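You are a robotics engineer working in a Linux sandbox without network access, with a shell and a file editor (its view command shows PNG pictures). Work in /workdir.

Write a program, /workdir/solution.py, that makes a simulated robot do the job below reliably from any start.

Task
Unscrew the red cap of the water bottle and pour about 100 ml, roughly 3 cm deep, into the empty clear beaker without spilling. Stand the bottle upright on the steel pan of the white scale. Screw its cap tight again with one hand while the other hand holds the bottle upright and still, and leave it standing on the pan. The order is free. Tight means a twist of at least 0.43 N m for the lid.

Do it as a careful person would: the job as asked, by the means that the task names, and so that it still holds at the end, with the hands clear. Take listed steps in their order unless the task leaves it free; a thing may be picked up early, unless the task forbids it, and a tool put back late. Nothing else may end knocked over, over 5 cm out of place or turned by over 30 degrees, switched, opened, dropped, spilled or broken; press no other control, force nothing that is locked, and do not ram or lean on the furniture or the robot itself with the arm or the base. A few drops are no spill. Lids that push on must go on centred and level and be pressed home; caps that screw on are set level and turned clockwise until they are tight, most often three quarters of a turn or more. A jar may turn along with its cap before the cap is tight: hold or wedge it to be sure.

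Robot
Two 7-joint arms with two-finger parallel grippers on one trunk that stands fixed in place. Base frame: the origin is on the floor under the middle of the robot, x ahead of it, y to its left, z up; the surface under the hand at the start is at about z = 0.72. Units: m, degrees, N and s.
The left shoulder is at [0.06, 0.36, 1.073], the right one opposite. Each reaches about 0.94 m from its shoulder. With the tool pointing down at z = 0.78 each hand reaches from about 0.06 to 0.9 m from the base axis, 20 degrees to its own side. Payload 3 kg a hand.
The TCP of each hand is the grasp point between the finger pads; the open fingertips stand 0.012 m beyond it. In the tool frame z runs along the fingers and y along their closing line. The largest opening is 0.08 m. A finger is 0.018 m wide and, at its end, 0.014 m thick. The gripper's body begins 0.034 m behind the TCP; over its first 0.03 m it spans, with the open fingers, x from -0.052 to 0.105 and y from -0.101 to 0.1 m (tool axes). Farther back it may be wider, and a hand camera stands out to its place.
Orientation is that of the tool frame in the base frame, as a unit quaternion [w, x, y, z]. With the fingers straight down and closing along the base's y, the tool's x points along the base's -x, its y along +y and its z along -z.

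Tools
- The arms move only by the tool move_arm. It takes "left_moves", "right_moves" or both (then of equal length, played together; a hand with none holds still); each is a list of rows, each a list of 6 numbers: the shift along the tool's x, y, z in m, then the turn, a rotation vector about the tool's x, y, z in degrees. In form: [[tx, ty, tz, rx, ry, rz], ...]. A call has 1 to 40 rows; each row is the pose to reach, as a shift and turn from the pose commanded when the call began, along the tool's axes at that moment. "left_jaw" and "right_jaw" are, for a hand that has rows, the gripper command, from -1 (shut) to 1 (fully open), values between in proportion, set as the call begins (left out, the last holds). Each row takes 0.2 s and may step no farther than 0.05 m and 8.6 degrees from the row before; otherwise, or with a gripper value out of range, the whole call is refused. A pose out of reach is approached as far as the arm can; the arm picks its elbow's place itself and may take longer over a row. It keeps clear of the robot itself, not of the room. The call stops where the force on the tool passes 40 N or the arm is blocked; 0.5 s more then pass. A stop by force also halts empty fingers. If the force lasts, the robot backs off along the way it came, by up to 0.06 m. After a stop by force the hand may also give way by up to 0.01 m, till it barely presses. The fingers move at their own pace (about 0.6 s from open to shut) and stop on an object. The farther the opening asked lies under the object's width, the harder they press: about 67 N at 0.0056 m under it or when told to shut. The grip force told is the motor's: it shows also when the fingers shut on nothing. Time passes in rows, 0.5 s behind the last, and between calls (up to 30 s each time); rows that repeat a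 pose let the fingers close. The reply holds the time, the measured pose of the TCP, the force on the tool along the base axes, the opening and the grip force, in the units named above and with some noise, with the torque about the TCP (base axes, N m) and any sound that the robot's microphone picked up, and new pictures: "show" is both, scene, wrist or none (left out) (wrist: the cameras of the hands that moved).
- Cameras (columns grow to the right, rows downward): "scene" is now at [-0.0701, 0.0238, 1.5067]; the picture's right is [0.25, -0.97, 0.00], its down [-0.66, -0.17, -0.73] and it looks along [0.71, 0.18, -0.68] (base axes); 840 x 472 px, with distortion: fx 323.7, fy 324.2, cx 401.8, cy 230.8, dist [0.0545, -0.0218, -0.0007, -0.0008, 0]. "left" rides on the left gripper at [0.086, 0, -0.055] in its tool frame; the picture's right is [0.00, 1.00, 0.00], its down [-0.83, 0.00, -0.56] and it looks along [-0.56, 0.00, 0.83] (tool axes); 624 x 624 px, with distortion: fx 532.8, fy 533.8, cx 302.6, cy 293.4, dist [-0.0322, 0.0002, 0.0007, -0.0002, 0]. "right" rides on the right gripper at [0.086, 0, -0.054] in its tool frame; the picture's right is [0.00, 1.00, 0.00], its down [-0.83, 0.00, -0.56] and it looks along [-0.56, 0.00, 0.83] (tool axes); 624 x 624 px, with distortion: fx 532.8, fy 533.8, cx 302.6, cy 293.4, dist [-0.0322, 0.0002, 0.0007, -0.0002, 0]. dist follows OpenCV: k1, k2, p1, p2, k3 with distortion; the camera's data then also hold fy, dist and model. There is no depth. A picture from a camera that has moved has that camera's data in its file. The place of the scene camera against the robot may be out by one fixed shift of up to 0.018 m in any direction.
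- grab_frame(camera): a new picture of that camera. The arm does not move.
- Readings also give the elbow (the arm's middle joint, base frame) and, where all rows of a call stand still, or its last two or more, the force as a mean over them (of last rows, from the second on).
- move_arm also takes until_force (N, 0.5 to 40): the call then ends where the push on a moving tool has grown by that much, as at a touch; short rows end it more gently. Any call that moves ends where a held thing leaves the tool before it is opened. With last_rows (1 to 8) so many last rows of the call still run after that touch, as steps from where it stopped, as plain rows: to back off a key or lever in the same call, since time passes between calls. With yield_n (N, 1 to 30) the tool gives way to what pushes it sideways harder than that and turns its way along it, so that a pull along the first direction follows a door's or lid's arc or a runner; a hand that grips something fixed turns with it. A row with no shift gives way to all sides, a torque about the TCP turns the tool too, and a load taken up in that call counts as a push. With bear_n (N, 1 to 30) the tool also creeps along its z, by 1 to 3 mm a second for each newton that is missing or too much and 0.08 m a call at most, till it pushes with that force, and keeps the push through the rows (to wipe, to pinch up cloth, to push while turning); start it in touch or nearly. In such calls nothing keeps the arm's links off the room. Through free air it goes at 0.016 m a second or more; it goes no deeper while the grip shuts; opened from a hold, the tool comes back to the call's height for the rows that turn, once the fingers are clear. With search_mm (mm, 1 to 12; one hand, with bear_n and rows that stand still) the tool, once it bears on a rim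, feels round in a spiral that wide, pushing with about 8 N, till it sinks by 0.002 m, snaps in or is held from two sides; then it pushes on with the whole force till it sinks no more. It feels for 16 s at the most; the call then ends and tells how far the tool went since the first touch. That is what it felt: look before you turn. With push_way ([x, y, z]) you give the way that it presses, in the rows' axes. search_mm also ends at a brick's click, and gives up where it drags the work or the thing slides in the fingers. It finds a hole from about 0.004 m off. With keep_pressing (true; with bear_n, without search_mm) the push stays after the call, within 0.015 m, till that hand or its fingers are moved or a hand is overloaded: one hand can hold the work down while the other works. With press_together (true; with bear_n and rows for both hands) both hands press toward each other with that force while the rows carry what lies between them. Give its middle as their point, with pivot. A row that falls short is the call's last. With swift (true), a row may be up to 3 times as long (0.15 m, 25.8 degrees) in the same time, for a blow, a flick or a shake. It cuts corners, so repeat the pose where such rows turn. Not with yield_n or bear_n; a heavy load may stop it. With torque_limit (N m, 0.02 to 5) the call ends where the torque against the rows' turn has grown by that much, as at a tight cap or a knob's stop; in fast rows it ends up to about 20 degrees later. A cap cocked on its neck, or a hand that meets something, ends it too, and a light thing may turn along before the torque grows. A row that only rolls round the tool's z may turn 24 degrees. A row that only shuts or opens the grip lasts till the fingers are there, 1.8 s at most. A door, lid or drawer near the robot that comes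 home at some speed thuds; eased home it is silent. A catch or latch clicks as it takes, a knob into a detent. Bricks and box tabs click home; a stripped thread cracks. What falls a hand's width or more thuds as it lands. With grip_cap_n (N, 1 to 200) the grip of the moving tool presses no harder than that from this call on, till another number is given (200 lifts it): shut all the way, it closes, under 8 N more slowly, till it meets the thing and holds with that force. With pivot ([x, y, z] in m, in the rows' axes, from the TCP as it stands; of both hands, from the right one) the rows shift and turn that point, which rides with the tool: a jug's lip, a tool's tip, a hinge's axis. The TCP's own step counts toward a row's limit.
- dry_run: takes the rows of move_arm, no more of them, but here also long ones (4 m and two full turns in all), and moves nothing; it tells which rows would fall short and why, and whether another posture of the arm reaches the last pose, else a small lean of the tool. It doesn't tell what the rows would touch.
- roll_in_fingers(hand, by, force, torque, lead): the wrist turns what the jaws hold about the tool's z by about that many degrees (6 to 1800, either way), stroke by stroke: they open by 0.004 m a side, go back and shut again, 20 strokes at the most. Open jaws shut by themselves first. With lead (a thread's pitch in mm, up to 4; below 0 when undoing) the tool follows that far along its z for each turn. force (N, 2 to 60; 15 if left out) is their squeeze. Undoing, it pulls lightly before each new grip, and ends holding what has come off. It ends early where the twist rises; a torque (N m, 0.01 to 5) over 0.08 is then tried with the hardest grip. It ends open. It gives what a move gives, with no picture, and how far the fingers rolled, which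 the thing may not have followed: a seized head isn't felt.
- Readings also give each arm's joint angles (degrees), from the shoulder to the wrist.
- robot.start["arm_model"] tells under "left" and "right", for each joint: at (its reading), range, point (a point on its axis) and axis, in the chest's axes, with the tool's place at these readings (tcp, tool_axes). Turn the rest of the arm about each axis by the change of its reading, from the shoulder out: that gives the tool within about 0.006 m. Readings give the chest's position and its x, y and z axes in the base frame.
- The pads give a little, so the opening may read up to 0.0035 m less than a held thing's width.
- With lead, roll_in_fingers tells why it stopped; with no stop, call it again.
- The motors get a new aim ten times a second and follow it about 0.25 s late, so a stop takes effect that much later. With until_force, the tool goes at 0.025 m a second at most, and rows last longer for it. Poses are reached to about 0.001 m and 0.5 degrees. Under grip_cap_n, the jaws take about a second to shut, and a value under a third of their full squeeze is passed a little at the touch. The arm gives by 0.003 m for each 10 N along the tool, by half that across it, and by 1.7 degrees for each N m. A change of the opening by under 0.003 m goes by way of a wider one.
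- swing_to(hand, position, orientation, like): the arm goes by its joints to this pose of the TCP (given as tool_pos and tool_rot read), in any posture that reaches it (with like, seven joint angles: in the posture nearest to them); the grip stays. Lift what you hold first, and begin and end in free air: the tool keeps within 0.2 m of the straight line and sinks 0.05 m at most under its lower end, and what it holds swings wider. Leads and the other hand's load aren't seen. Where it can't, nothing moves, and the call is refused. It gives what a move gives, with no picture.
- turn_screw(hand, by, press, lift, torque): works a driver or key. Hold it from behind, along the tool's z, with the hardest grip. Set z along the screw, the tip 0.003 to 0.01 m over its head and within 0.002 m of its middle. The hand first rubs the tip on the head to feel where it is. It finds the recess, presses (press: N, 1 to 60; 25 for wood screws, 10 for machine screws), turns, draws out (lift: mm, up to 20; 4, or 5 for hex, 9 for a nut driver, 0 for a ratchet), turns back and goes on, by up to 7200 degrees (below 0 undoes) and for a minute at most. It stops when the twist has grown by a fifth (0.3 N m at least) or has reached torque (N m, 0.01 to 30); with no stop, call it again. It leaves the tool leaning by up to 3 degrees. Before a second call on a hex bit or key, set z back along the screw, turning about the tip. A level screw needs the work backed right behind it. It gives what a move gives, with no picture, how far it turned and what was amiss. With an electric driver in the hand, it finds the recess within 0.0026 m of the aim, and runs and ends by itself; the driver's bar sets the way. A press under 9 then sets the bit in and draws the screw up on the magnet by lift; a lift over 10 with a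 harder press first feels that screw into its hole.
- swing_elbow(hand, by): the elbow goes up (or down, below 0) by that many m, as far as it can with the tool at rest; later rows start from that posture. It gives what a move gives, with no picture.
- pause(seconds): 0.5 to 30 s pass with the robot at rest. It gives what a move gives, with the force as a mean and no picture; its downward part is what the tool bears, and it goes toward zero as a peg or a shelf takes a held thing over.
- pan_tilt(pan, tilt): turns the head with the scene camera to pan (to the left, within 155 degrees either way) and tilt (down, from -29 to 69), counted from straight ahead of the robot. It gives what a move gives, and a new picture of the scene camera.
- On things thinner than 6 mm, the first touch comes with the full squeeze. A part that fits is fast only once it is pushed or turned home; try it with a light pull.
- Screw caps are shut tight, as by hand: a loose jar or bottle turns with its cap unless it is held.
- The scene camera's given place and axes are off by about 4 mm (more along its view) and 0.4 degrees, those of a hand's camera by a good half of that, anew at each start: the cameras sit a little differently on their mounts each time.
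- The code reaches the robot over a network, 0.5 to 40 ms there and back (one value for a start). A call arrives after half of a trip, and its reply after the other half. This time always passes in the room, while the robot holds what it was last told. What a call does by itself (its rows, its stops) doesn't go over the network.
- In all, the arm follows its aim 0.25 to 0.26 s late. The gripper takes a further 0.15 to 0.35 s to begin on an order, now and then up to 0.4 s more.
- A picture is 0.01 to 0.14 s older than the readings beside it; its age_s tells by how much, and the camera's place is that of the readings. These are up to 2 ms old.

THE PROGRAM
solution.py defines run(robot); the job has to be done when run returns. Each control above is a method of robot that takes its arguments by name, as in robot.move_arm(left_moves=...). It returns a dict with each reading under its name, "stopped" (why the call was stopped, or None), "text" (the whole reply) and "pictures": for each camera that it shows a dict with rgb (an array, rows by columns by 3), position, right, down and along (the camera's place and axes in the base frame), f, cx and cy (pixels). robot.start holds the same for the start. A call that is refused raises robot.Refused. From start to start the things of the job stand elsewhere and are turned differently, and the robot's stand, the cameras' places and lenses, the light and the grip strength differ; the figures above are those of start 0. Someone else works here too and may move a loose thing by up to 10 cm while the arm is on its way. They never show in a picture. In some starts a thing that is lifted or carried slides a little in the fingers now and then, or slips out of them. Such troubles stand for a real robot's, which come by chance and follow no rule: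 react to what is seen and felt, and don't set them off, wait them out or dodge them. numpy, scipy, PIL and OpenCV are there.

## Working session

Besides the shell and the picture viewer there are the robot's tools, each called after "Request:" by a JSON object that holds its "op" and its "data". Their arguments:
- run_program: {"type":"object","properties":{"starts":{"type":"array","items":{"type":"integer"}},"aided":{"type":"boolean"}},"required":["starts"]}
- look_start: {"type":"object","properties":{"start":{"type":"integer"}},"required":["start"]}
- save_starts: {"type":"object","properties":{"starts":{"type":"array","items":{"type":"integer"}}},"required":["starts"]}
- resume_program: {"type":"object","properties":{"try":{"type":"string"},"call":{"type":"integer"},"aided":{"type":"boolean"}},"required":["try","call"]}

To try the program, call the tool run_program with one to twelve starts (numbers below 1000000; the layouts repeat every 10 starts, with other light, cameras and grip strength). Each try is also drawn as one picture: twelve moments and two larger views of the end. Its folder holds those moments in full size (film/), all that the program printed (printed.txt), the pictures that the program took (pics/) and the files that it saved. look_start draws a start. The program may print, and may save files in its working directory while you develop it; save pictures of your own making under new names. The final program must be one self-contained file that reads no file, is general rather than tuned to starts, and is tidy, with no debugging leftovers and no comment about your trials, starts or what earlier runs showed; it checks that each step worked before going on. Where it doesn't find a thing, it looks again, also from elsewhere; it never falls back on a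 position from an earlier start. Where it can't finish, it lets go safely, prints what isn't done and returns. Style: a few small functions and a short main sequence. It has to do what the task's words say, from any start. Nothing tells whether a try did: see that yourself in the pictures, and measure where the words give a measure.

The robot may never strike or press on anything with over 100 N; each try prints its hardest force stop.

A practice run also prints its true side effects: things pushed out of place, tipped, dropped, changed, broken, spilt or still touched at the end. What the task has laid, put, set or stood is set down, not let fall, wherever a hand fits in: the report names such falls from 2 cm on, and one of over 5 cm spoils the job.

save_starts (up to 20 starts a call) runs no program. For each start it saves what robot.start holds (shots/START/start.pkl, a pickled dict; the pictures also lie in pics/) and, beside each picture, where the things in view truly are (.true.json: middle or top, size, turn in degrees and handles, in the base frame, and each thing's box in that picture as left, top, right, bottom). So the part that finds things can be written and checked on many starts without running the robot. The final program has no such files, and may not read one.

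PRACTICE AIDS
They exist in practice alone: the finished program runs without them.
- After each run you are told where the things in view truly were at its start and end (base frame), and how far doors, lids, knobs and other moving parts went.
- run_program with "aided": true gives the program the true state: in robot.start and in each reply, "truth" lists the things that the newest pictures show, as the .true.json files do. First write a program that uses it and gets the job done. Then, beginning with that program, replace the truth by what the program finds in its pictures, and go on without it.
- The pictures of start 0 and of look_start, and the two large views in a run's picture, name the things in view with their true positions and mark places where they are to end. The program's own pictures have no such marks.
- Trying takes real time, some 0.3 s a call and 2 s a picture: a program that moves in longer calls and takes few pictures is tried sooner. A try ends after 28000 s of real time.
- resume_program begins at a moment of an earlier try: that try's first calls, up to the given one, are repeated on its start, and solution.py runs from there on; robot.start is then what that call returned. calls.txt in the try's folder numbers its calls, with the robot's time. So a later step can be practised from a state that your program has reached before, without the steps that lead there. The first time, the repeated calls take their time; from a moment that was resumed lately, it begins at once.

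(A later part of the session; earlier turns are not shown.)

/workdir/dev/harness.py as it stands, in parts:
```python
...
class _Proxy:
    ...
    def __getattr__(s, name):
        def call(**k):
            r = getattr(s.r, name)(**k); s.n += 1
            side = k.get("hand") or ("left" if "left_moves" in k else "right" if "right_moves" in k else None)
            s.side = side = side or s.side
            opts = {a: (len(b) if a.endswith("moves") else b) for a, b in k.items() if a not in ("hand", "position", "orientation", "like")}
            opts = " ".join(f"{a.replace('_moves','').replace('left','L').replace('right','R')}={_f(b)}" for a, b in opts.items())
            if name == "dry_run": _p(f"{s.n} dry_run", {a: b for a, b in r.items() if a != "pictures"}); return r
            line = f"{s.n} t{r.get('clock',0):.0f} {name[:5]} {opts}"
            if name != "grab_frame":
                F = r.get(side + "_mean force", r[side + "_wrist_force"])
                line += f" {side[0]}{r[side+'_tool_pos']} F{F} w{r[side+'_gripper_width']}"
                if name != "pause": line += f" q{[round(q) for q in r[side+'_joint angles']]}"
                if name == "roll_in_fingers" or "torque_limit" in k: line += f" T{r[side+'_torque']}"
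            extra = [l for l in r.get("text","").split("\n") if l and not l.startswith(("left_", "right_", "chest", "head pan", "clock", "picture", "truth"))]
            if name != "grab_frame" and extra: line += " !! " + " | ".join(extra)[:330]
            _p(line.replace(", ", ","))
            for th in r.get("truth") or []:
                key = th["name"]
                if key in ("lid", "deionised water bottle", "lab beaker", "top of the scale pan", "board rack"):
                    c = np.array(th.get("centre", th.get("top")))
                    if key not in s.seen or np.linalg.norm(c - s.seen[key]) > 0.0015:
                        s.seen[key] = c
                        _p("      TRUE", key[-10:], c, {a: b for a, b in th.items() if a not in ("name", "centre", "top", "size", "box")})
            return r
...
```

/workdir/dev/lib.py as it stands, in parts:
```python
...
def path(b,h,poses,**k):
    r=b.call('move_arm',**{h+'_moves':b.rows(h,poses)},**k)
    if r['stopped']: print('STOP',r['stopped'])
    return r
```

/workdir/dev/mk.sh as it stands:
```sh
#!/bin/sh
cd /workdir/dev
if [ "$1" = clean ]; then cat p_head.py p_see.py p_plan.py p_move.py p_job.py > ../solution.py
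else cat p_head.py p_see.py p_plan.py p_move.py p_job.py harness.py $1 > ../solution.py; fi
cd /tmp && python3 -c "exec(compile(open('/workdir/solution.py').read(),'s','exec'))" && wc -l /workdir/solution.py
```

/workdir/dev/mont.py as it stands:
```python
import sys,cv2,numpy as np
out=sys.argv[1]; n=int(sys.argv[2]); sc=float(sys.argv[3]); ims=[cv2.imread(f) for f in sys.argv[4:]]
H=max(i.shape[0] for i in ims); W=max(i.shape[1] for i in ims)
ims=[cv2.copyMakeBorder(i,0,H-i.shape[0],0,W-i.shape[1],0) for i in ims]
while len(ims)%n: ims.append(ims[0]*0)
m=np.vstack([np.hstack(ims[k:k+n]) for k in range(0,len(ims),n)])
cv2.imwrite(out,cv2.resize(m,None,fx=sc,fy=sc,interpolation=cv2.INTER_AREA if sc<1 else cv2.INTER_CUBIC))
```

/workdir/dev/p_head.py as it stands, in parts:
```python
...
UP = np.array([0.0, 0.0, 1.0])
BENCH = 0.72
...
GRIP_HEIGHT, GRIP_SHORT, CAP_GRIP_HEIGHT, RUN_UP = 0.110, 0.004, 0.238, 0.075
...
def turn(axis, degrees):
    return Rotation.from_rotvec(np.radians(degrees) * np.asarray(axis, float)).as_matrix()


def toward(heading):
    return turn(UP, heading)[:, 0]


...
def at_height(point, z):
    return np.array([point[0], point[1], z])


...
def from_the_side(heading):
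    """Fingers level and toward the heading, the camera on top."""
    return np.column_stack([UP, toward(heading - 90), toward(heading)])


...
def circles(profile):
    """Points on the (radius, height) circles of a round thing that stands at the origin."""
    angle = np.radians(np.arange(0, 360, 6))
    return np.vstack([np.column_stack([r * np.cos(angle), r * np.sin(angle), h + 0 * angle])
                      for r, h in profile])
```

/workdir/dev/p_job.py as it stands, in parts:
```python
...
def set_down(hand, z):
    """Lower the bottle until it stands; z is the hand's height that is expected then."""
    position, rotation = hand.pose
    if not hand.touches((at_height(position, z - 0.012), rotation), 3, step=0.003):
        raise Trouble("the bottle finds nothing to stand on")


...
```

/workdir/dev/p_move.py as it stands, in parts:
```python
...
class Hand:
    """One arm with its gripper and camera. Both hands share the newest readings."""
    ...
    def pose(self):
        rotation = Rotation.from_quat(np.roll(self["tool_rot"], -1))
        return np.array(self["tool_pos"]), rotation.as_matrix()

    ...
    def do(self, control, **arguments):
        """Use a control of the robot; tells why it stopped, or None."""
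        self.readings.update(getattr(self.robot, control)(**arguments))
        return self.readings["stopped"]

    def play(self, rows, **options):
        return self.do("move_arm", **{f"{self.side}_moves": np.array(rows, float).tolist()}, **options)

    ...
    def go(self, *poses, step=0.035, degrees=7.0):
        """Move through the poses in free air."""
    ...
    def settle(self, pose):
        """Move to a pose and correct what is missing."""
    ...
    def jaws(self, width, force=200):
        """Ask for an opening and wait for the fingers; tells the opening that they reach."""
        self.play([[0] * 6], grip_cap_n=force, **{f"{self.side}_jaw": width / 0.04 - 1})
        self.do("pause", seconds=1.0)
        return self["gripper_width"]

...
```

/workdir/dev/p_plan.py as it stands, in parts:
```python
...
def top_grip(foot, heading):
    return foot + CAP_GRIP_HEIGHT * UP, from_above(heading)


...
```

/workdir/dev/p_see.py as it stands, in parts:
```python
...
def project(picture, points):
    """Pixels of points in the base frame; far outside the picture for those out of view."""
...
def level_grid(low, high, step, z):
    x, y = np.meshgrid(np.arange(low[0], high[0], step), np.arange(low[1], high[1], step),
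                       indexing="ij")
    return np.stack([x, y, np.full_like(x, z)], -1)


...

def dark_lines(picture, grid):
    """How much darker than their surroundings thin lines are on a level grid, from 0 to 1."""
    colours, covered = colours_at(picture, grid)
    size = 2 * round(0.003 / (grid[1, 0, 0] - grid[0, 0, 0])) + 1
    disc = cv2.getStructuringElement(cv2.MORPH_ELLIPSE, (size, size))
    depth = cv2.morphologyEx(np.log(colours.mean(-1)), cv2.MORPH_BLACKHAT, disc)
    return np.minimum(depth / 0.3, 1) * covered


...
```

Request:
{"op": "resume_program", "data": {"try": "015_start0", "call": 30, "aided": true}}

```text
start 0: the program ran to its end; ended at 70 s after 15 calls; force stops 0; side effects: water bottle/cap is still touched; picture: runs/016_start0/film.png
truly, at the start (base frame, m): deionised water bottle middle [0.548, 0.213, 0.841], turned 55.0 degrees; lab beaker middle [0.543, 0.015, 0.767], turned 140.0 degrees; top of the scale pan top [0.489, -0.196, 0.76], turned 95.0 degrees; lid middle [0.548, 0.213, 0.955], turned 55.0 degrees; scale tare button middle [0.594, -0.134, 0.759], slid to -0.0 (shut 0.0, open 0.004); scale pan middle [0.489, -0.196, 0.757], slid to 0.0002 (shut 0.0, open 0.004); counting scale middle [0.519, -0.193, 0.738], turned 95.0 degrees; relay middle [0.69, 0.429, 0.739], turned -92.0 degrees
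truly, at the end (base frame, m): deionised water bottle middle [0.458, 0.102, 0.843], turned 37.0 degrees; lab beaker middle [0.543, 0.015, 0.767], turned 140.0 degrees; top of the scale pan top [0.489, -0.196, 0.76], turned 95.0 degrees; lid middle [0.467, 0.107, 0.957], turned 37.0 degrees; circuit board middle [0.747, 0.04, 0.784], turned -90.0 degrees; scale pan middle [0.489, -0.196, 0.757], slid to 0.0002 (shut 0.0, open 0.004); counting scale middle [0.519, -0.193, 0.738], turned 95.0 degrees; circuit board middle [0.787, 0.04, 0.784], turned -90.0 degrees; board rack middle [0.792, 0.04, 0.745], turned -90.0 degrees; circuit board middle [0.827, 0.04, 0.784], turned -90.0 degrees
truly, parts that move: scale tare button slides from 0 (shut) to 4 (open) mm: -0 at the start, -0 to -0 on the way, -0 at the end; scale pan slides from 0 (shut) to 4 (open) mm: 0.2 at the start, 0.2 to 0.2 on the way, 0.2 at the end
```

```bash
cd /workdir/dev; python3 - <<'E'
s=open('harness.py').read()
s=s.replace('"picture", "truth"))]','"picture", "truth")) and "joints allow" not in l]')
open('harness.py','w').write(s)
E
cd ../runs/016_start0; cut -c1-150 log.txt; python3 ../../dev/mont.py /tmp/m.png 1 0.8 a.png d.png
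```

```text
1 t61 move_ R=14 r[0.3418,-0.0051,1.0511] F[-0.06,1.06,0.36] w0.08 q[42,-26,12,162,1,9,8] !! right joints allow a turn about the tool's z of: [20.0,-8
      TRUE ter bottle [0.449 0.098 0.842] {'yaw': 37.0, 'tilt': 1, 'foot_top_z': [0.72, 0.964]}
      TRUE lab beaker [0.543 0.015 0.767] {'yaw': 140.0, 'tilt': 0, 'foot_top_z': [0.72, 0.815]}
      TRUE  scale pan [ 0.489 -0.196  0.76 ] {'yaw': 95.0}
      TRUE lid [0.451 0.1   0.956] {'yaw': 37.0, 'tilt': 1, 'foot_top_z': [0.945, 0.967]}
      TRUE board rack [0.792 0.04  0.745] {'yaw': -90.0, 'tilt': 0, 'foot_top_z': [0.72, 0.77]}
2 t0 grab_ camera=left
3 t0 grab_ camera=right
4 t63 move_ L=1 grip_cap_n=200 L_jaw=0 l[0.4507,0.1,0.9581] F[-0.18,-0.18,-0.89] w0.04 q[31,-4,3,141,0,42,-35] !! left joints allow a turn about the t
      TRUE lid [0.454 0.101 0.956] {'yaw': 37.0, 'tilt': 2, 'foot_top_z': [0.945, 0.968]}
5 t64 pause seconds=1 l[0.4507,0.1,0.9581] F[-0.13,-0.19,-0.06] w0.04
6 t0 grab_ camera=left
7 t0 grab_ camera=right
8 t66 move_ L=1 grip_cap_n=200 L_jaw=0.25 l[0.4505,0.1003,0.9581] F[-0.1,-0.05,-0.4] w0.0501 q[31,-4,3,142,0,42,-35] !! left joints allow a turn about
      TRUE ter bottle [0.453 0.1   0.843] {'yaw': 36.0, 'tilt': 3, 'foot_top_z': [0.719, 0.966]}
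      TRUE lid [0.458 0.103 0.957] {'yaw': 36.0, 'tilt': 3, 'foot_top_z': [0.945, 0.969]}
9 t67 pause seconds=1 l[0.4505,0.1003,0.9582] F[-0.22,-0.34,-0.06] w0.0501
10 t0 grab_ camera=left
11 t0 grab_ camera=right
12 t68 move_ L=1 grip_cap_n=200 L_jaw=0.75 l[0.4504,0.1003,0.958] F[-0.22,-0.35,-0.21] w0.07 q[31,-4,3,142,0,42,-35] !! left joints allow a turn about
      TRUE ter bottle [0.458 0.102 0.843] {'yaw': 36.0, 'tilt': 5, 'foot_top_z': [0.718, 0.968]}
      TRUE lid [0.467 0.107 0.957] {'yaw': 36.0, 'tilt': 5, 'foot_top_z': [0.944, 0.97]}
13 t70 pause seconds=1 l[0.4504,0.1003,0.958] F[-0.43,-0.06,-0.64] w0.07
14 t0 grab_ camera=left
15 t0 grab_ camera=right
```

View /tmp/m.png

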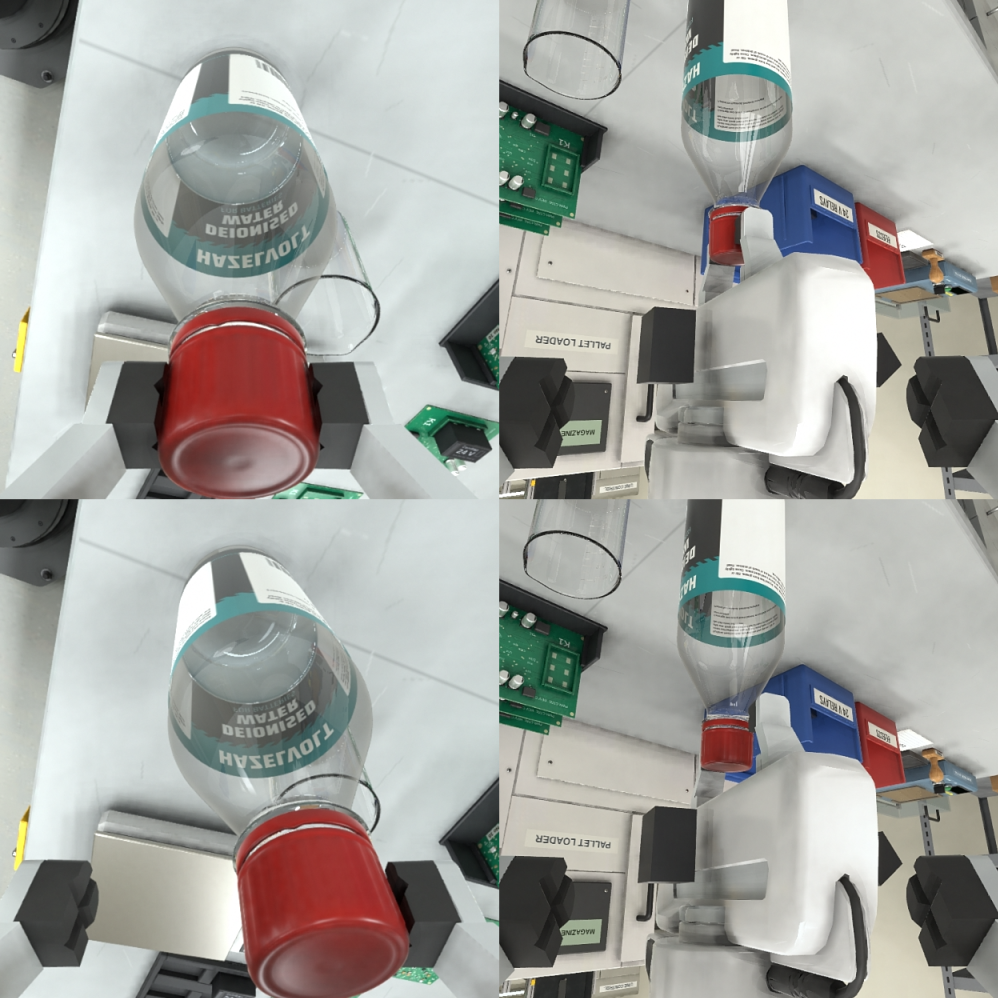

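```bash
cd /workdir/dev; cat > e7.py <<'E'
def _run(robot):
    rd=dict(robot.start); left=Hand(robot,'left',rd); right=Hand(robot,'right',rd)
    def true(n): return np.array([t for t in rd['truth'] if t['name']==n][0]['centre'])
    left.jaws(0.06)
    for i,f in enumerate([15,15,25,25,25,35,35,35,50,50,200,200]):
        c=true('lid'); foot=at_height(c,BENCH)
        left.settle(top_grip(foot,-50))
        w=left.jaws(0,f); g=left['grip_force']
        left.go(top_grip(foot+0.02*UP,-50),step=0.015)
        tgt=foot+np.array([-.1,-.09,0])*(1-2*(i%2))
        left.go(top_grip(tgt+0.02*UP,-65),step=0.02); left.do('pause',seconds=1)
        dz=true('lid')[2]-left.pose[0][2]
        set_down(left,BENCH+CAP_GRIP_HEIGHT); w2=left['gripper_width']
        left.jaws(0.05); off=(true('lid')-left.pose[0])@left.pose[1]
        print(f,g,w,w2,round(dz,4),off.round(4))
        if abs(off[1])>0.005: break
E
./mk.sh e7.py
```

```text
775 /workdir/solution.py
```

Request:
{"op": "resume_program", "data": {"try": "015_start0", "call": 24, "aided": true}}

```text
start 0: the program ran to its end; ended at 183 s after 86 calls; force stops 0; side effects: water bottle/cap is still touched; picture: runs/017_start0/film.png
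truly, at the start (base frame, m): deionised water bottle middle [0.548, 0.213, 0.841], turned 55.0 degrees; lab beaker middle [0.543, 0.015, 0.767], turned 140.0 degrees; top of the scale pan top [0.489, -0.196, 0.76], turned 95.0 degrees; lid middle [0.548, 0.213, 0.955], turned 55.0 degrees; scale tare button middle [0.594, -0.134, 0.759], slid to -0.0 (shut 0.0, open 0.004); scale pan middle [0.489, -0.196, 0.757], slid to 0.0002 (shut 0.0, open 0.004); counting scale middle [0.519, -0.193, 0.738], turned 95.0 degrees; relay middle [0.69, 0.429, 0.739], turned -92.0 degrees
truly, at the end (base frame, m): deionised water bottle middle [0.542, 0.21, 0.843], turned -66.0 degrees; lab beaker middle [0.543, 0.015, 0.767], turned 140.0 degrees; top of the scale pan top [0.489, -0.196, 0.76], turned 95.0 degrees; lid middle [0.536, 0.208, 0.957], turned -66.0 degrees; circuit board middle [0.747, 0.04, 0.784], turned -90.0 degrees; relay middle [0.69, 0.429, 0.739], turned -92.0 degrees; circuit board middle [0.787, 0.04, 0.784], turned -90.0 degrees; stock bin middle [0.715, 0.455, 0.782], turned -90.0 degrees; relay middle [0.685, 0.483, 0.739], turned -100.0 degrees; board rack middle [0.792, 0.04, 0.745], turned -90.0 degrees; circuit board middle [0.827, 0.04, 0.784], turned -90.0 degrees; relay middle [0.77, 0.427, 0.739], turned -76.0 degrees; scale tare button middle [0.594, -0.134, 0.759], slid to -0.0 (shut 0.0, open 0.004); relay middle [0.765, 0.481, 0.739], turned -84.0 degrees; scale pan middle [0.489, -0.196, 0.757], slid to 0.0002 (shut 0.0, open 0.004); relay pocket tray middle [0.587, -0.43, 0.726], turned -90.0 degrees
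truly, parts that move: scale tare button slides from 0 (shut) to 4 (open) mm: -0 at the start, -0 to -0 on the way, -0 at the end; scale pan slides from 0 (shut) to 4 (open) mm: 0.2 at the start, 0.2 to 0.2 on the way, 0.2 at the end
15 18.7 0.0339 0.0339 -0.002 [-0.0001 -0.0024  0.003 ]
15 9.8 0.0344 0.0345 -0.0022 [-0.0032 -0.0028  0.003 ]
25 20.1 0.0336 0.0336 -0.0026 [-0.0014  0.0017  0.0031]
25 20.3 0.0339 0.034 -0.0027 [ 0.0005 -0.0004  0.0032]
25 20.0 0.0338 0.0338 -0.0032 [0.0021 0.0013 0.0035]
35 32.0 0.0339 0.0338 -0.0017 [-0.0004  0.0003  0.0024]
35 34.2 0.0341 0.0341 -0.0021 [-0.0001 -0.0005  0.0026]
35 32.8 0.0333 0.0333 -0.0023 [-0.0003 -0.0085  0.0015]
```

```bash
cd /workdir/dev; cat > e7.py <<'E'
def _run(robot):
    rd=dict(robot.start); left=Hand(robot,'left',rd); right=Hand(robot,'right',rd)
    def true(n): return np.array([t for t in rd['truth'] if t['name']==n][0]['centre'])
    def off(): return (true('lid')-left.pose[0])@left.pose[1]
    def jaw(w,f): left.play([[0]*6]*8,grip_cap_n=f,left_jaw=w/0.04-1); return left['gripper_width']
    left.jaws(0.05)
    for dz in (0,0.005,-0.005):
      for f in (200,):
        out=[]
        for yaw in range(-50,-18,2):
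            foot=at_height(true('lid'),BENCH+dz)
            left.go(top_grip(foot,yaw))
            w=jaw(0,f); left.play([[0,0,-.01,0,0,0]]*2+[[0,0,-.01,0,0,4]]*2+[[0,0,-.01,0,0,0]]*2+[[0,0,-0.0005,0,0,0]]*3); w2=left['gripper_width']
            jaw(0.05,200); o=off()
            out.append(f'{w*1e3:.1f}/{w2*1e3:.1f}')
            if abs(o[1])>0.0055:
                out[-1]+='*'
                for name,rows in (('down',[[0,0,.002,0,0,0],[0,0,.004,0,0,0],[0,0,.006,0,0,0],[0,0,.006,0,0,0]]),('roll',[[0,0,0,0,0,20],[0,0,0,0,0,-4],[0,0,0,0,0,-20],[0]*6]),('up',[[0,0,-.008,0,0,0]]*3+[[0]*6]*2),('down',[[0,0,.002,0,0,0],[0,0,.004,0,0,0],[0,0,.006,0,0,0],[0,0,.006,0,0,0]])):
                    left.play(rows); left.do('pause',seconds=1.5); o=off(); out[-1]+=f' {name}{(o*1e3).round(0)}'
                    if abs(o[1])<0.005: break
                else: print(dz,f,*out); return
        print(dz,f,*out)
E
./mk.sh e7.py
```

```text
781 /workdir/solution.py
```

Request:
{"op": "resume_program", "data": {"try": "015_start0", "call": 24, "aided": true}}

```text
start 0: the program ran to its end; ended at 81 s after 18 calls; force stops 0; side effects: water bottle/cap is still touched; picture: runs/018_start0/film.png
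truly, at the start (base frame, m): deionised water bottle middle [0.548, 0.213, 0.841], turned 55.0 degrees; lab beaker middle [0.543, 0.015, 0.767], turned 140.0 degrees; top of the scale pan top [0.489, -0.196, 0.76], turned 95.0 degrees; lid middle [0.548, 0.213, 0.955], turned 55.0 degrees; scale tare button middle [0.594, -0.134, 0.759], slid to -0.0 (shut 0.0, open 0.004); scale pan middle [0.489, -0.196, 0.757], slid to 0.0002 (shut 0.0, open 0.004); counting scale middle [0.519, -0.193, 0.738], turned 95.0 degrees; relay middle [0.69, 0.429, 0.739], turned -92.0 degrees
truly, at the end (base frame, m): deionised water bottle middle [0.544, 0.206, 0.842], turned 55.0 degrees; lab beaker middle [0.543, 0.015, 0.767], turned 140.0 degrees; top of the scale pan top [0.489, -0.196, 0.76], turned 95.0 degrees; lid middle [0.544, 0.206, 0.956], turned 55.0 degrees; circuit board middle [0.747, 0.04, 0.784], turned -90.0 degrees; relay middle [0.69, 0.429, 0.739], turned -92.0 degrees; circuit board middle [0.787, 0.04, 0.784], turned -90.0 degrees; stock bin middle [0.715, 0.455, 0.782], turned -90.0 degrees; board rack middle [0.792, 0.04, 0.745], turned -90.0 degrees; relay middle [0.685, 0.483, 0.739], turned -100.0 degrees; circuit board middle [0.827, 0.04, 0.784], turned -90.0 degrees; scale tare button middle [0.594, -0.134, 0.759], slid to -0.0 (shut 0.0, open 0.004); relay middle [0.765, 0.481, 0.739], turned -84.0 degrees; scale pan middle [0.489, -0.196, 0.757], slid to 0.0002 (shut 0.0, open 0.004); relay pocket tray middle [0.587, -0.43, 0.726], turned -90.0 degrees
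truly, parts that move: scale tare button slides from 0 (shut) to 4 (open) mm: -0 at the start, -0 to -0 on the way, -0 at the end; scale pan slides from 0 (shut) to 4 (open) mm: 0.2 at the start, 0.2 to 0.2 on the way, 0.2 at the end
0 200 33.2/33.2 33.3/33.3* down[-1. -9.  2.] roll[-0. -8.  2.] up[-1. -8.  2.] down[-0. -8.  2.]
```

```bash
cd /workdir/dev; ./mk.sh
```

```text
759 /workdir/solution.py
```

Request:
{"op": "run_program", "data": {"starts": [1], "aided": true}}

```text
start 1: the program ran to its end; ended at 379 s after 109 calls; force stops 0; side effects: water bottle/cap is still touched; picture: runs/019_start1/film.png
truly, at the start (base frame, m): deionised water bottle middle [0.452, 0.107, 0.841], turned 133.0 degrees; lab beaker middle [0.628, 0.016, 0.767], turned -100.0 degrees; top of the scale pan top [0.54, -0.258, 0.76], turned -175.0 degrees; lid middle [0.452, 0.107, 0.955], turned 133.0 degrees; scale pan middle [0.54, -0.258, 0.757], slid to 0.0002 (shut 0.0, open 0.004); scale tare button middle [0.478, -0.153, 0.759], slid to -0.0 (shut 0.0, open 0.004); counting scale middle [0.537, -0.228, 0.738], turned -175.0 degrees
truly, at the end (base frame, m): deionised water bottle middle [0.453, 0.106, 0.841], turned 136.0 degrees; lab beaker middle [0.628, 0.016, 0.767], turned -100.0 degrees; top of the scale pan top [0.54, -0.258, 0.76], turned -175.0 degrees; lid middle [0.275, 0.091, 1.204], turned -80.0 degrees; scale tare button middle [0.478, -0.153, 0.759], slid to -0.0 (shut 0.0, open 0.004); relay middle [0.64, 0.379, 0.739], turned -92.0 degrees; counting scale middle [0.537, -0.228, 0.738], turned -175.0 degrees; stock bin middle [0.665, 0.405, 0.782], turned -90.0 degrees; relay middle [0.635, 0.433, 0.739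], turned -100.0 degrees; scale pan middle [0.54, -0.258, 0.757], slid to 0.0002 (shut 0.0, open 0.004); relay middle [0.72, 0.377, 0.739], turned -76.0 degrees; circuit board middle [0.843, -0.01, 0.784], turned -90.0 degrees; relay middle [0.715, 0.431, 0.739], turned -84.0 degrees
truly, parts that move: scale pan slides from 0 (shut) to 4 (open) mm: 0.2 at the start, 0.2 to 0.2 on the way, 0.2 at the end; scale tare button slides from 0 (shut) to 4 (open) mm: -0 at the start, -0 to -0 on the way, -0 at the end; loader magazine door turns from 0 (shut) to 90 (open) degrees: 0 at the start, 0 to 0 on the way, 0 at the end
Not done: a thing is no longer to be seen where it stood
```

```bash
cd /workdir/runs/019_start1; cat > /workdir/dev/lg.sh <<'E'
#!/bin/sh
# lg.sh dir from to : compact log
sed -n "${2:-1},${3:-9999}p" /workdir/runs/$1/log.txt | grep -v "grab_" | sed -e 's/grip_cap_n/cap/; s/ ((0.0165.*//; s/, .foot_top_z.*//; s/the force on the tool changed by as much as was asked.*/TOUCH/' | cut -c1-${4:-200}
E
chmod +x /workdir/dev/lg.sh; /workdir/dev/lg.sh 019_start1 15 215 250 | grep -v "move_ [LR]=3 " | grep -v "seconds=1 "
```

```text
>> take_hold left right
>> park right
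9 t22 move_ R=19 r[0.379,-0.4009,1.1198] F[0.28,-0.1,-0.41] w0.08 q[3,-44,-8,150,-6,74,-2]
<< work_spot ([0.4493 0.1107 0.72  ],-80)
10 t29 swing  l[0.4352,0.1884,1.12] F[-0.8,-0.2,1.1] w0.0802 q[-24,-25,18,159,97,93,46]
11 t30 move_ L=1 cap=200 L_jaw=1 l[0.4353,0.1883,1.12] F[0.16,0.11,-0.05] w0.0802 q[-24,-25,18,159,97,93,46]
13 t35 move_ L=14 l[0.4365,0.1891,0.8283] F[0.25,0.02,-0.46] w0.0802 q[-24,34,16,145,90,81,2]
>> measure_neck right [0.4493 0.1107 0.72  ]
14 t40 move_ R=22 r[0.447,0.1115,1.0901] F[0.5,-0.8,0.1] w0.08 q[42,10,9,103,-2,68,-84]
15 t41 move_ R=5 r[0.4489,0.1106,1.0083] F[-0.23,0.42,-0.1] w0.08 q[42,14,9,110,-3,56,-83]
<< nearest_red [0.4544 0.1078 0.72  ]
17 t46 move_ R=19 r[0.4505,0.1108,1.0077] F[0.05,-0.2,-0.22] w0.08 q[52,14,-2,109,1,56,14]
<< nearest_red [0.4511 0.1042 0.72  ]
<< measure_neck [0.4513 0.1074 0.72  ]
>> grip_body left [0.4513 0.1074 0.72  ] -80
23 t54 move_ L=16 until_force=3 l[0.4503,0.1108,0.8311] F[-0.5,0.1,0.4] w0.0802 q[-18,36,23,142,101,76,2]
28 t60 move_ L=1 cap=35 L_jaw=-1 l[0.4509,0.1108,0.83] F[0.4,-0.01,1.7] w0.0707 q[-18,36,23,142,101,76,1]
<< take_hold -80
>> unscrew right
>> measure_neck right [0.4513 0.1074 0.72  ]
30 t66 move_ R=19 r[0.4508,0.1078,1.0083] F[0.22,-0.05,-0.11] w0.08 q[44,14,6,110,-2,57,-83]
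<< nearest_red [0.4533 0.108  0.72  ]
32 t70 move_ R=19 r[0.4515,0.1062,1.0085] F[0.14,-0.07,0.12] w0.08 q[51,14,-2,110,1,56,14]
<< nearest_red [0.4516 0.1043 0.72  ]
<< measure_neck [0.4509 0.1068 0.72  ]
>> grip_cap right [0.4509 0.1068 0.72  ]
34 t71 move_ R=1 cap=200 R_jaw=0.5 r[0.4516,0.1062,1.0085] F[-0.25,0.04,-0.04] w0.06 q[51,14,-2,110,1,56,14]
36 t75 move_ R=10 r[0.4516,0.1079,0.9876] F[-0.12,-0.03,0.17] w0.06 q[46,16,4,111,-2,54,-34]
39 t79 move_ R=7 until_force=5 r[0.4497,0.1056,0.9579] F[0.3,0.5,-0.3] w0.06 q[48,18,2,112,0,50,-35]
44 t85 move_ R=1 cap=200 R_jaw=-1 r[0.4507,0.1062,0.9578] F[0.57,-0.02,0.53] w0.0333 q[48,17,2,113,0,50,-35]
46 t134 roll_ by=-900 force=40 torque=2 lead=-3 r[0.4506,0.1037,0.9675] F[-0.3,0.1,-0.2] w0.034 q[-11,39,70,110,-42,62,-168] T[0.03,-0.01,-0.01] !! fingers rolled: -340.0 | strokes: 5 | stopped: it has come off its thread and is still held
      TRUE lid [0.451 0.106 0.965] {'yaw': 160.0, 'tilt': 1
47 t136 move_ R=4 r[0.4506,0.1048,1.0075] F[-0.06,-0.35,0.4] w0.0336 q[-13,36,74,108,-39,66,-170]
      TRUE lid [0.452 0.107 1.005] {'yaw': 160.0, 'tilt': 1
48 t138 move_ R=10 r[0.4501,0.1036,1.0087] F[0.8,0.4,-0.4] w0.0336 q[2,20,52,110,-20,58,-58]
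      TRUE lid [0.451 0.102 1.006] {'yaw': 35.0, 'tilt': 2
>> bring_over left right
>> search right [0.627  0.0135 0.814 ] 0.42
49 t142 move_ R=15 r[0.5416,-0.155,1.0836] F[0.02,-0.24,-0.09] w0.0336 q[-22,-10,42,127,15,56,-51]
      TRUE lid [ 0.541 -0.157  1.081] {'yaw': -22.0, 'tilt': 8
<< beaker_near [0.63   0.0105 0.72  ]
<< search [0.63   0.0105 0.72  ]
>> shift left ([ 0.4636 -0.0458  0.87  ],arr)
51 t146 move_ L=17 l[0.4632,-0.047,0.8713] F[0.1,-0.16,-3.48] w0.0681 q[-6,36,36,137,134,67,-5]
      TRUE ter bottle [ 0.465 -0.051  0.884] {'yaw': 143.0, 'tilt': 1
      TRUE board rack [ 0.888 -0.01   0.745] {'yaw': -90.0, 'tilt': 0
<< beaker_near [0.63   0.0105 0.72  ]
<< bring_over Pour(h=-70,drop=0.025,lift=0.04)
>> pour_by_weight left right Pour(h=-70,drop=0.025,lift=0.04)
53 t151 move_ L=18 l[0.5057,-0.0292,0.84] F[-0.05,0.23,-3.28] w0.0682 q[-16,48,42,129,124,59,66]
      TRUE ter bottle [ 0.519 -0.029  0.843] {'yaw': 120.0, 'tilt': 74
54 t181 pause seconds=30 l[0.5057,-0.0292,0.8399] F[-0.06,-0.01,-3.24] w0.0681
<< find_lip [ 0.1351 -0.013   0.009 ]
56 t184 move_ L=9 l[0.5029,-0.0269,0.8404] F[-0.33,-0.43,-3.46] w0.0682 q[-18,48,43,130,124,59,69]
      TRUE ter bottle [ 0.516 -0.026  0.843] {'yaw': 118.0, 'tilt': 77
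57 t187 pause seconds=3 l[0.5029,-0.0269,0.8404] F[0.03,-0.03,-3.23] w0.0682
58 t196 pause seconds=8 l[0.5029,-0.0269,0.8404] F[0.03,-0.03,-3.21] w0.0682
<< find_lip [ 0.1353 -0.013   0.0089]
60 t198 move_ L=8 l[0.5015,-0.0256,0.8406] F[0.2,0.15,-3.31] w0.0682 q[-18,48,43,130,124,58,71]
61 t201 pause seconds=3 l[0.5014,-0.0256,0.8405] F[0.0,0.13,-3.17] w0.0682
      TRUE ter bottle [ 0.514 -0.025  0.842] {'yaw': 116.0, 'tilt': 80
62 t210 pause seconds=8 l[0.5014,-0.0256,0.8405] F[0.03,0.02,-3.23] w0.0682
<< find_lip [ 0.1355 -0.013   0.0086]
64 t212 move_ L=9 l[0.5024,-0.027,0.8392] F[0.31,0.05,-3.22] w0.0682 q[-18,49,44,129,123,58,74]
      TRUE ter bottle [ 0.516 -0.026  0.841] {'yaw': 114.0, 'tilt': 83
65 t216 pause seconds=3 l[0.5024,-0.0269,0.8392] F[-0.06,0.05,-3.35] w0.0682
66 t224 pause seconds=8 l[0.5024,-0.0269,0.8392] F[0.01,0.0,-3.15] w0.0682
<< find_lip [ 0.1361 -0.013   0.0088]
68 t226 move_ L=9 l[0.5013,-0.0268,0.8431] F[-0.02,0.06,-3.29] w0.0682 q[-19,49,45,130,124,58,77]
      TRUE ter bottle [ 0.515 -0.026  0.844] {'yaw': 112.0, 'tilt': 86
69 t230 pause seconds=3 l[0.5013,-0.0268,0.8431] F[0.01,0.03,-3.14] w0.0682
70 t238 pause seconds=8 l[0.5013,-0.0268,0.8431] F[0.0,-0.12,-3.2] w0.0682
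<< find_lip [ 0.1369 -0.013   0.0088]
72 t240 move_ L=5 l[0.5011,-0.0279,0.8452] F[0.11,-0.09,-3.29] w0.0681 q[-19,49,45,130,124,58,78]
      TRUE ter bottle [ 0.515 -0.026  0.846] {'yaw': 113.0, 'tilt': 87
73 t244 pause seconds=3 l[0.5011,-0.0279,0.8453] F[0.05,-0.02,-3.24] w0.0681
74 t252 pause seconds=8 l[0.5011,-0.0279,0.8453] F[-0.13,-0.08,-3.26] w0.0681
<< find_lip [ 0.1376 -0.013   0.0062]
76 t254 move_ L=5 l[0.5005,-0.03,0.848] F[-0.03,0.02,-3.3] w0.0681 q[-19,48,46,130,124,57,80]
      TRUE ter bottle [ 0.514 -0.029  0.848] {'yaw': 111.0, 'tilt': 88
77 t257 pause seconds=3 l[0.5005,-0.03,0.848] F[0.13,-0.23,-3.14] w0.0681
78 t266 pause seconds=8 l[0.5005,-0.03,0.848] F[0.07,0.02,-3.16] w0.0681
<< find_lip None
80 t267 move_ L=5 l[0.5015,-0.0297,0.8515] F[0.06,0.19,-3.28] w0.0681 q[-20,48,46,130,124,57,81]
      TRUE ter bottle [ 0.515 -0.028  0.851] {'yaw': 110.0, 'tilt': 89
81 t271 pause seconds=3 l[0.5015,-0.0297,0.8515] F[0.0,0.04,-3.15] w0.0681
82 t279 pause seconds=8 l[0.5015,-0.0297,0.8515] F[-0.06,0.07,-2.97] w0.0681
<< find_lip None
84 t281 move_ L=5 l[0.5021,-0.0298,0.8534] F[-0.03,0.27,-2.95] w0.0681 q[-20,48,46,130,124,56,82]
      TRUE ter bottle [ 0.516 -0.028  0.853] {'yaw': 110.0, 'tilt': 91
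85 t284 pause seconds=3 l[0.5021,-0.0298,0.8534] F[-0.3,0.01,-2.68] w0.0681
86 t310 pause seconds=25 l[0.5021,-0.0298,0.8535] F[0.01,0.01,-2.38] w0.0681
<< find_lip None
89 t314 pause seconds=3 l[0.5017,-0.0291,0.8542] F[0.02,-0.03,-2.1] w0.0681
90 t340 pause seconds=25 l[0.5017,-0.0291,0.8542] F[0.05,-0.01,-2.29] w0.0681
91 t345 move_ L=22 l[0.4578,-0.0445,0.8706] F[-0.17,0.08,-2.24] w0.0681 q[-6,35,37,138,134,67,-5]
      TRUE ter bottle [ 0.459 -0.048  0.877] {'yaw': 145.0, 'tilt': 0
<< pour_by_weight 96.9
>> stand_back left -80
>> shift left ([0.4502 0.1108 0.86  ],arr)
92 t348 move_ L=15 l[0.4501,0.1101,0.8603] F[0.11,0.26,-2.1] w0.0684 q[-19,30,25,145,102,77,4]
      TRUE ter bottle [0.451 0.107 0.866] {'yaw': 136.0, 'tilt': 1
>> set_down left 0.83
93 t351 move_ L=16 until_force=3 l[0.4509,0.1102,0.836] F[0.2,-0.5,-2.4] w0.068 q[-18,35,24,143,101,76,1] !! stopped in row 11 (left hand): TOUCH
      TRUE ter bottle [0.451 0.107 0.842] {'yaw': 136.0, 'tilt': 1
94 t352 move_ L=1 cap=200 L_jaw=1 l[0.4509,0.1101,0.8361] F[0.07,-0.13,-0.72] w0.0797 q[-18,35,24,143,101,76,1]
      TRUE ter bottle [0.453 0.106 0.841] {'yaw': 136.0, 'tilt': 0
>> screw_on left right -80
>> measure_neck right [0.4509 0.1068 0.72  ]
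96 t358 move_ R=17 r[0.4502,0.1066,1.0074] F[-0.31,0.07,-0.43] w0.0333 q[2,22,53,110,-20,59,-72]
      TRUE lid [0.452 0.105 1.005] {'yaw': 50.0, 'tilt': 1
<< nearest_red None
98 t362 move_ R=19 r[0.4519,0.1075,1.0084] F[-0.18,-0.04,-0.25] w0.0333 q[16,17,36,109,-12,58,23]
      TRUE lid [0.45  0.106 1.006] {'yaw': -49.0, 'tilt': 1
<< nearest_red None
>> search right [0.4509 0.1068 0.95  ] 0.3
100 t365 move_ R=14 r[0.4317,-0.0004,1.1306] F[0.0,-0.14,0.11] w0.0333 q[10,-13,30,123,13,62,-45]
      TRUE lid [ 0.431 -0.002  1.128] {'yaw': -5.0, 'tilt': 8
<< nearest_red None
102 t368 move_ R=10 r[0.4965,0.0096,1.1303] F[-0.14,0.2,0.15] w0.0333 q[11,1,28,109,8,68,-80]
      TRUE lid [0.497 0.008 1.128] {'yaw': 31.0, 'tilt': 8
<< nearest_red None
104 t372 move_ R=15 r[0.3681,0.0376,1.1316] F[0.14,0.1,0.21] w0.0333 q[8,-19,41,127,13,60,2]
      TRUE lid [0.366 0.036 1.129] {'yaw': -45.0, 'tilt': 8
<< nearest_red None
106 t375 move_ R=14 r[0.4652,-0.068,1.2044] F[-0.42,0.03,0.01] w0.0338 q[11,-15,20,115,12,76,-68]
      TRUE lid [ 0.465 -0.07   1.202] {'yaw': 10.0, 'tilt': 8
<< nearest_red None
108 t379 move_ R=17 r[0.2774,0.0916,1.2063] F[0.29,0.05,0.0] w0.0338 q[0,-27,55,114,16,77,45]
      TRUE lid [0.275 0.091 1.204] {'yaw': -80.0, 'tilt': 8
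<< nearest_red None
```

```bash
cd /workdir/runs/019_start1; ls pics | grep png | tr '\n' ' '; python3 ../../dev/mont.py /tmp/m.png 3 0.85 $(ls pics/*right.png | sed -n '10p;17p;20p;21p;22p;23p')
```

```text
000_left.png 000_right.png 000_scene.png 002_left.png 005_right.png 007_left.png 010_right.png 022_right.png 025_right.png 041_right.png 043_right.png 066_right.png 068_right.png 073_right.png 078_right.png 083_right.png 088_right.png 093_right.png 098_right.png 103_right.png 107_right.png 113_right.png 124_right.png 127_right.png 129_right.png 131_right.png 133_right.png 135_right.png 137_right.png 
```

View /tmp/m.png

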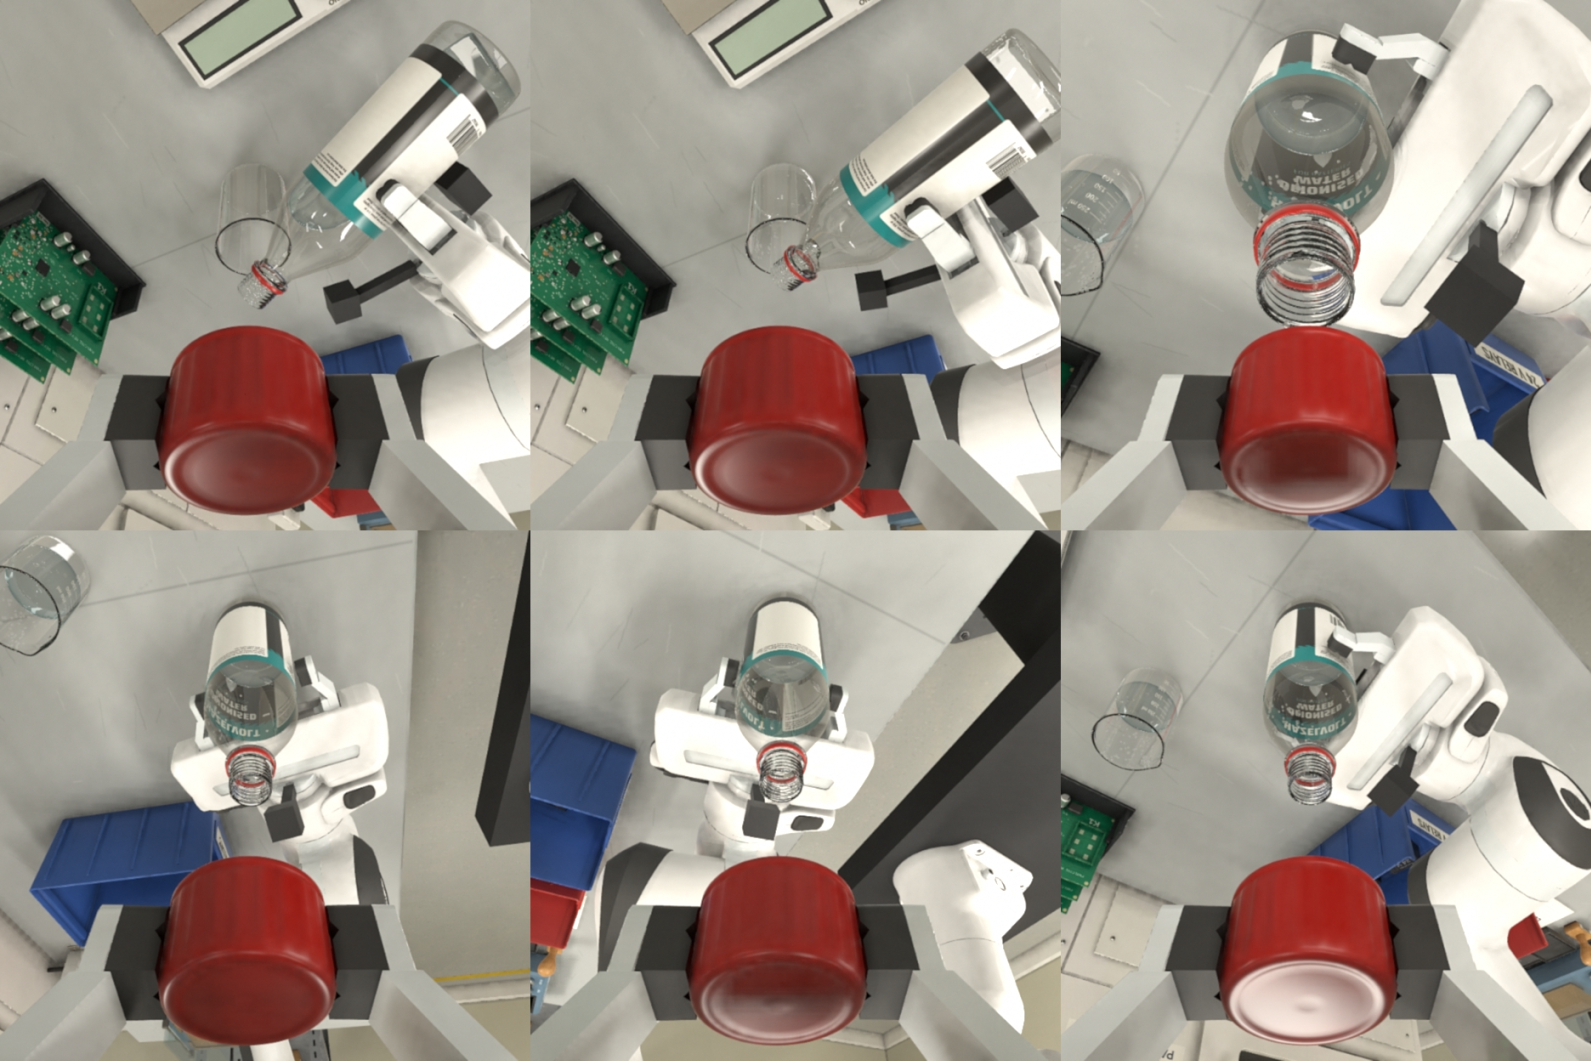

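```bash
cd /workdir/dev; python3 - <<'E'
s=open('p_see.py').read()
a=s.index('def dark_lines')
s=s[:a]+'''def find_ring(picture, ring, ways):
    """The shift along two ways that lays a circle of points on the neck's thin red ring; or None."""
    red, green, blue = np.moveaxis(picture["rgb"].astype(np.float32), -1, 0)
    redness = ((red - np.maximum(green, blue)) / (red + 30)).clip(0, 0.5)
    size = int(0.011 * picture["f"] / np.linalg.norm(ring[0] - picture["position"]))
    thin = cv2.morphologyEx(redness, cv2.MORPH_TOPHAT, np.ones((size, size)))
    thin = cv2.GaussianBlur(thin, (0, 0), size / 16)
    shifts = level_grid((-0.035, -0.035), (0.035, 0.035), 0.001, 0)[..., :2].reshape(-1, 2) @ ways
    pixels = project(picture, ring + shifts[:, None])
    score = ndimage.map_coordinates(thin, [pixels[..., 1], pixels[..., 0]], order=1).mean(1)
    if score.max() < 0.06:
        return None
    return np.average(shifts, axis=0, weights=(score - 0.85 * score.max()).clip(0))


'''+s[a:]
open('p_see.py','w').write(s)
E
cat > pic.py <<'E'
import json,cv2,numpy as np
def load(path):
    d=json.load(open(path.replace('.png','.json')))
    d={k:(np.array(v) if isinstance(v,list) else v) for k,v in d.items()}
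    d['rgb']=cv2.imread(path)[:,:,::-1].copy()
    d.setdefault('f',d.get('fx'))
    return d
E
cat /workdir/runs/019_start1/pics/124_right.json; cat > t5.py <<'E'
exec(open('p_head.py').read()+open('p_see.py').read().replace("    if score.max() < 0.06:","    print(round(float(score.max()),3),end=' ')\n    if score.max() < 0.06:"))
from pic import load
np.set_printoptions(precision=1,suppress=True)
D='../runs/019_start1/pics/'
foot=np.array([.453,.106,.72])
for n in (124,127,129,131,133,135,137):
    p=load(D+f'{n:03d}_right.png'); print(n,find_ring(p,circles([(0.0158,0.2225)])+foot,np.eye(3)[:2])*1000, find_ring(p,circles([(0.0158,0.2225)])+foot+[0,.08,0],np.eye(3)[:2]))
for n,pos,t in ((73,[0.5057,-0.0292,0.8399],74),(78,[0.5029,-0.0269,0.8404],77),(88,[0.5024,-0.0269,0.8392],83),(93,[0.5013,-0.0268,0.8431],86),(98,[0.5011,-0.0279,0.8453],87.2),(103,[0.5005,-0.03,0.848],88.4),(107,[0.5015,-0.0297,0.8515],89.6),(113,[0.5021,-0.0298,0.8535],90.8)):
    R=from_the_side(-70)@turn(UP,-t); p=load(D+f'{n:03d}_right.png')
    ring=(circles([(0.0158,0.2225)])[:,[2,0,1]]+[-GRIP_HEIGHT,0,GRIP_SHORT])@R.T+pos
    s=find_ring(p,ring,R.T[[0,2]]); print(n,None if s is None else s@R*1000)
E
python3 t5.py
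```

```text
{"position": [0.5103, 0.0461, 1.0625], "right": [-0.7083, -0.7059, 0.0026], "down": [-0.5813, 0.5853, 0.5652], "along": [-0.4006, 0.3989, -0.8249], "f": 532.8, "cx": 302.6, "cy": 293.4, "fy": 533.8, "dist": [-0.0322, 0.0002, 0.0007, -0.0002, 0], "model": "radial", "age_s": 0.044}0.296 0.034 124 [ 2.5 -0.3  0. ] None
0.311 0.018 127 [-2.  -3.5  0. ] None
0.309 0.034 129 [ 1.4 -4.   0. ] None
0.303 0.034 131 [ 3.5 -1.8  0. ] None
0.297 0.013 133 [-2.5 -5.   0. ] None
0.276 0.039 135 [ 2.5 -3.7  0. ] None
0.289 0.018 137 [-5.7 -4.2  0. ] None
0.259 73 [-0.1  0.   4.8]
0.258 78 [-0.7 -0.   5.4]
0.278 88 [-0.3  0.   5.8]
0.286 93 [-0.5  0.   5.2]
0.285 98 [0.3 0.  2.9]
0.266 103 [-0.4  0.   4.1]
0.277 107 [0.3 0.  3.5]
0.28 113 [-0.1 -0.   3.6]
```

```bash
cd /workdir/dev; sed -i 's/if score.max() < 0.06:/if score.max() < 0.1:/' p_see.py; cat > e7.py <<'E'
def _run(robot):
    rd=dict(robot.start); left=Hand(robot,'left',rd); right=Hand(robot,'right',rd); h=right
    def true(n): return np.array([t for t in rd['truth'] if t['name']==n][0]['centre'])
    def jaw(w,f,n=5): h.play([[0]*6]*n,grip_cap_n=f,right_jaw=w/0.04-1); return h['gripper_width']
    jaw(0.046,200)
    for dz,dx,f in ((0,0,200),(0.005,0,200),(0.009,0,200),(-0.005,0,200),(0,0.0055,200),(0,0,20)):
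        out=[]
        for yaw in range(70,102,2):
            foot=at_height(true('lid'),BENCH+dz)+dx*toward(yaw)
            h.go(top_grip(foot,yaw)); c=true('lid')
            w=jaw(0,f,8); jaw(0.046,200); F=np.array(h['mean force'])@h.pose[1]; o=(true('lid')-c)@h.pose[1]
            out.append(f'{w*1e3:.1f}')
            if abs(F[1])>1.2 or abs(o[1])>0.003:
                out[-1]+=f'*({F[1]:.1f}N {o[1]*1e3:.0f}mm)'
                jaw(0.06,200); F=np.array(h['mean force'])@h.pose[1]; o=(true('lid')-c)@h.pose[1]; out[-1]+=f'({F[1]:.1f}N {o[1]*1e3:.0f}mm)'; jaw(0.046,200)
                if abs(F[1])>1.2: print(dz,dx,f,*out); return
        print(dz,dx,f,*out)
E
./mk.sh e7.py
```

```text
791 /workdir/solution.py
```

Request:
{"op": "resume_program", "data": {"try": "019_start1", "call": 43, "aided": true}}

```text
start 1: the program ran to its end; ended at 111 s after 15 calls; force stops 0; side effects: water bottle is still touched; picture: runs/020_start1/film.png
truly, at the start (base frame, m): deionised water bottle middle [0.452, 0.107, 0.841], turned 133.0 degrees; lab beaker middle [0.628, 0.016, 0.767], turned -100.0 degrees; top of the scale pan top [0.54, -0.258, 0.76], turned -175.0 degrees; lid middle [0.452, 0.107, 0.955], turned 133.0 degrees; scale pan middle [0.54, -0.258, 0.757], slid to 0.0002 (shut 0.0, open 0.004); scale tare button middle [0.478, -0.153, 0.759], slid to -0.0 (shut 0.0, open 0.004); counting scale middle [0.537, -0.228, 0.738], turned -175.0 degrees
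truly, at the end (base frame, m): deionised water bottle middle [0.451, 0.107, 0.842], turned 134.0 degrees; lab beaker middle [0.628, 0.016, 0.767], turned -100.0 degrees; top of the scale pan top [0.54, -0.258, 0.76], turned -175.0 degrees; lid middle [0.453, 0.105, 0.956], turned 134.0 degrees; scale tare button middle [0.478, -0.153, 0.759], slid to -0.0 (shut 0.0, open 0.004); relay middle [0.64, 0.379, 0.739], turned -92.0 degrees; counting scale middle [0.537, -0.228, 0.738], turned -175.0 degrees; stock bin middle [0.665, 0.405, 0.782], turned -90.0 degrees; relay middle [0.635, 0.433, 0.739], turned -100.0 degrees; scale pan middle [0.54, -0.258, 0.757], slid to 0.0002 (shut 0.0, open 0.004); relay middle [0.72, 0.377, 0.739], turned -76.0 degrees; circuit board middle [0.843, -0.01, 0.784], turned -90.0 degrees; relay middle [0.715, 0.431, 0.739], turned -84.0 degrees
truly, parts that move: scale pan slides from 0 (shut) to 4 (open) mm: 0.2 at the start, 0.2 to 0.2 on the way, 0.2 at the end; scale tare button slides from 0 (shut) to 4 (open) mm: -0 at the start, -0 to -0 on the way, -0 at the end; loader magazine door turns from 0 (shut) to 90 (open) degrees: 0 at the start, 0 to 0 on the way, 0 at the end
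0 0 200 33.7 33.9 33.8 33.3*(4.0N -5mm)(4.8N -1mm)
```

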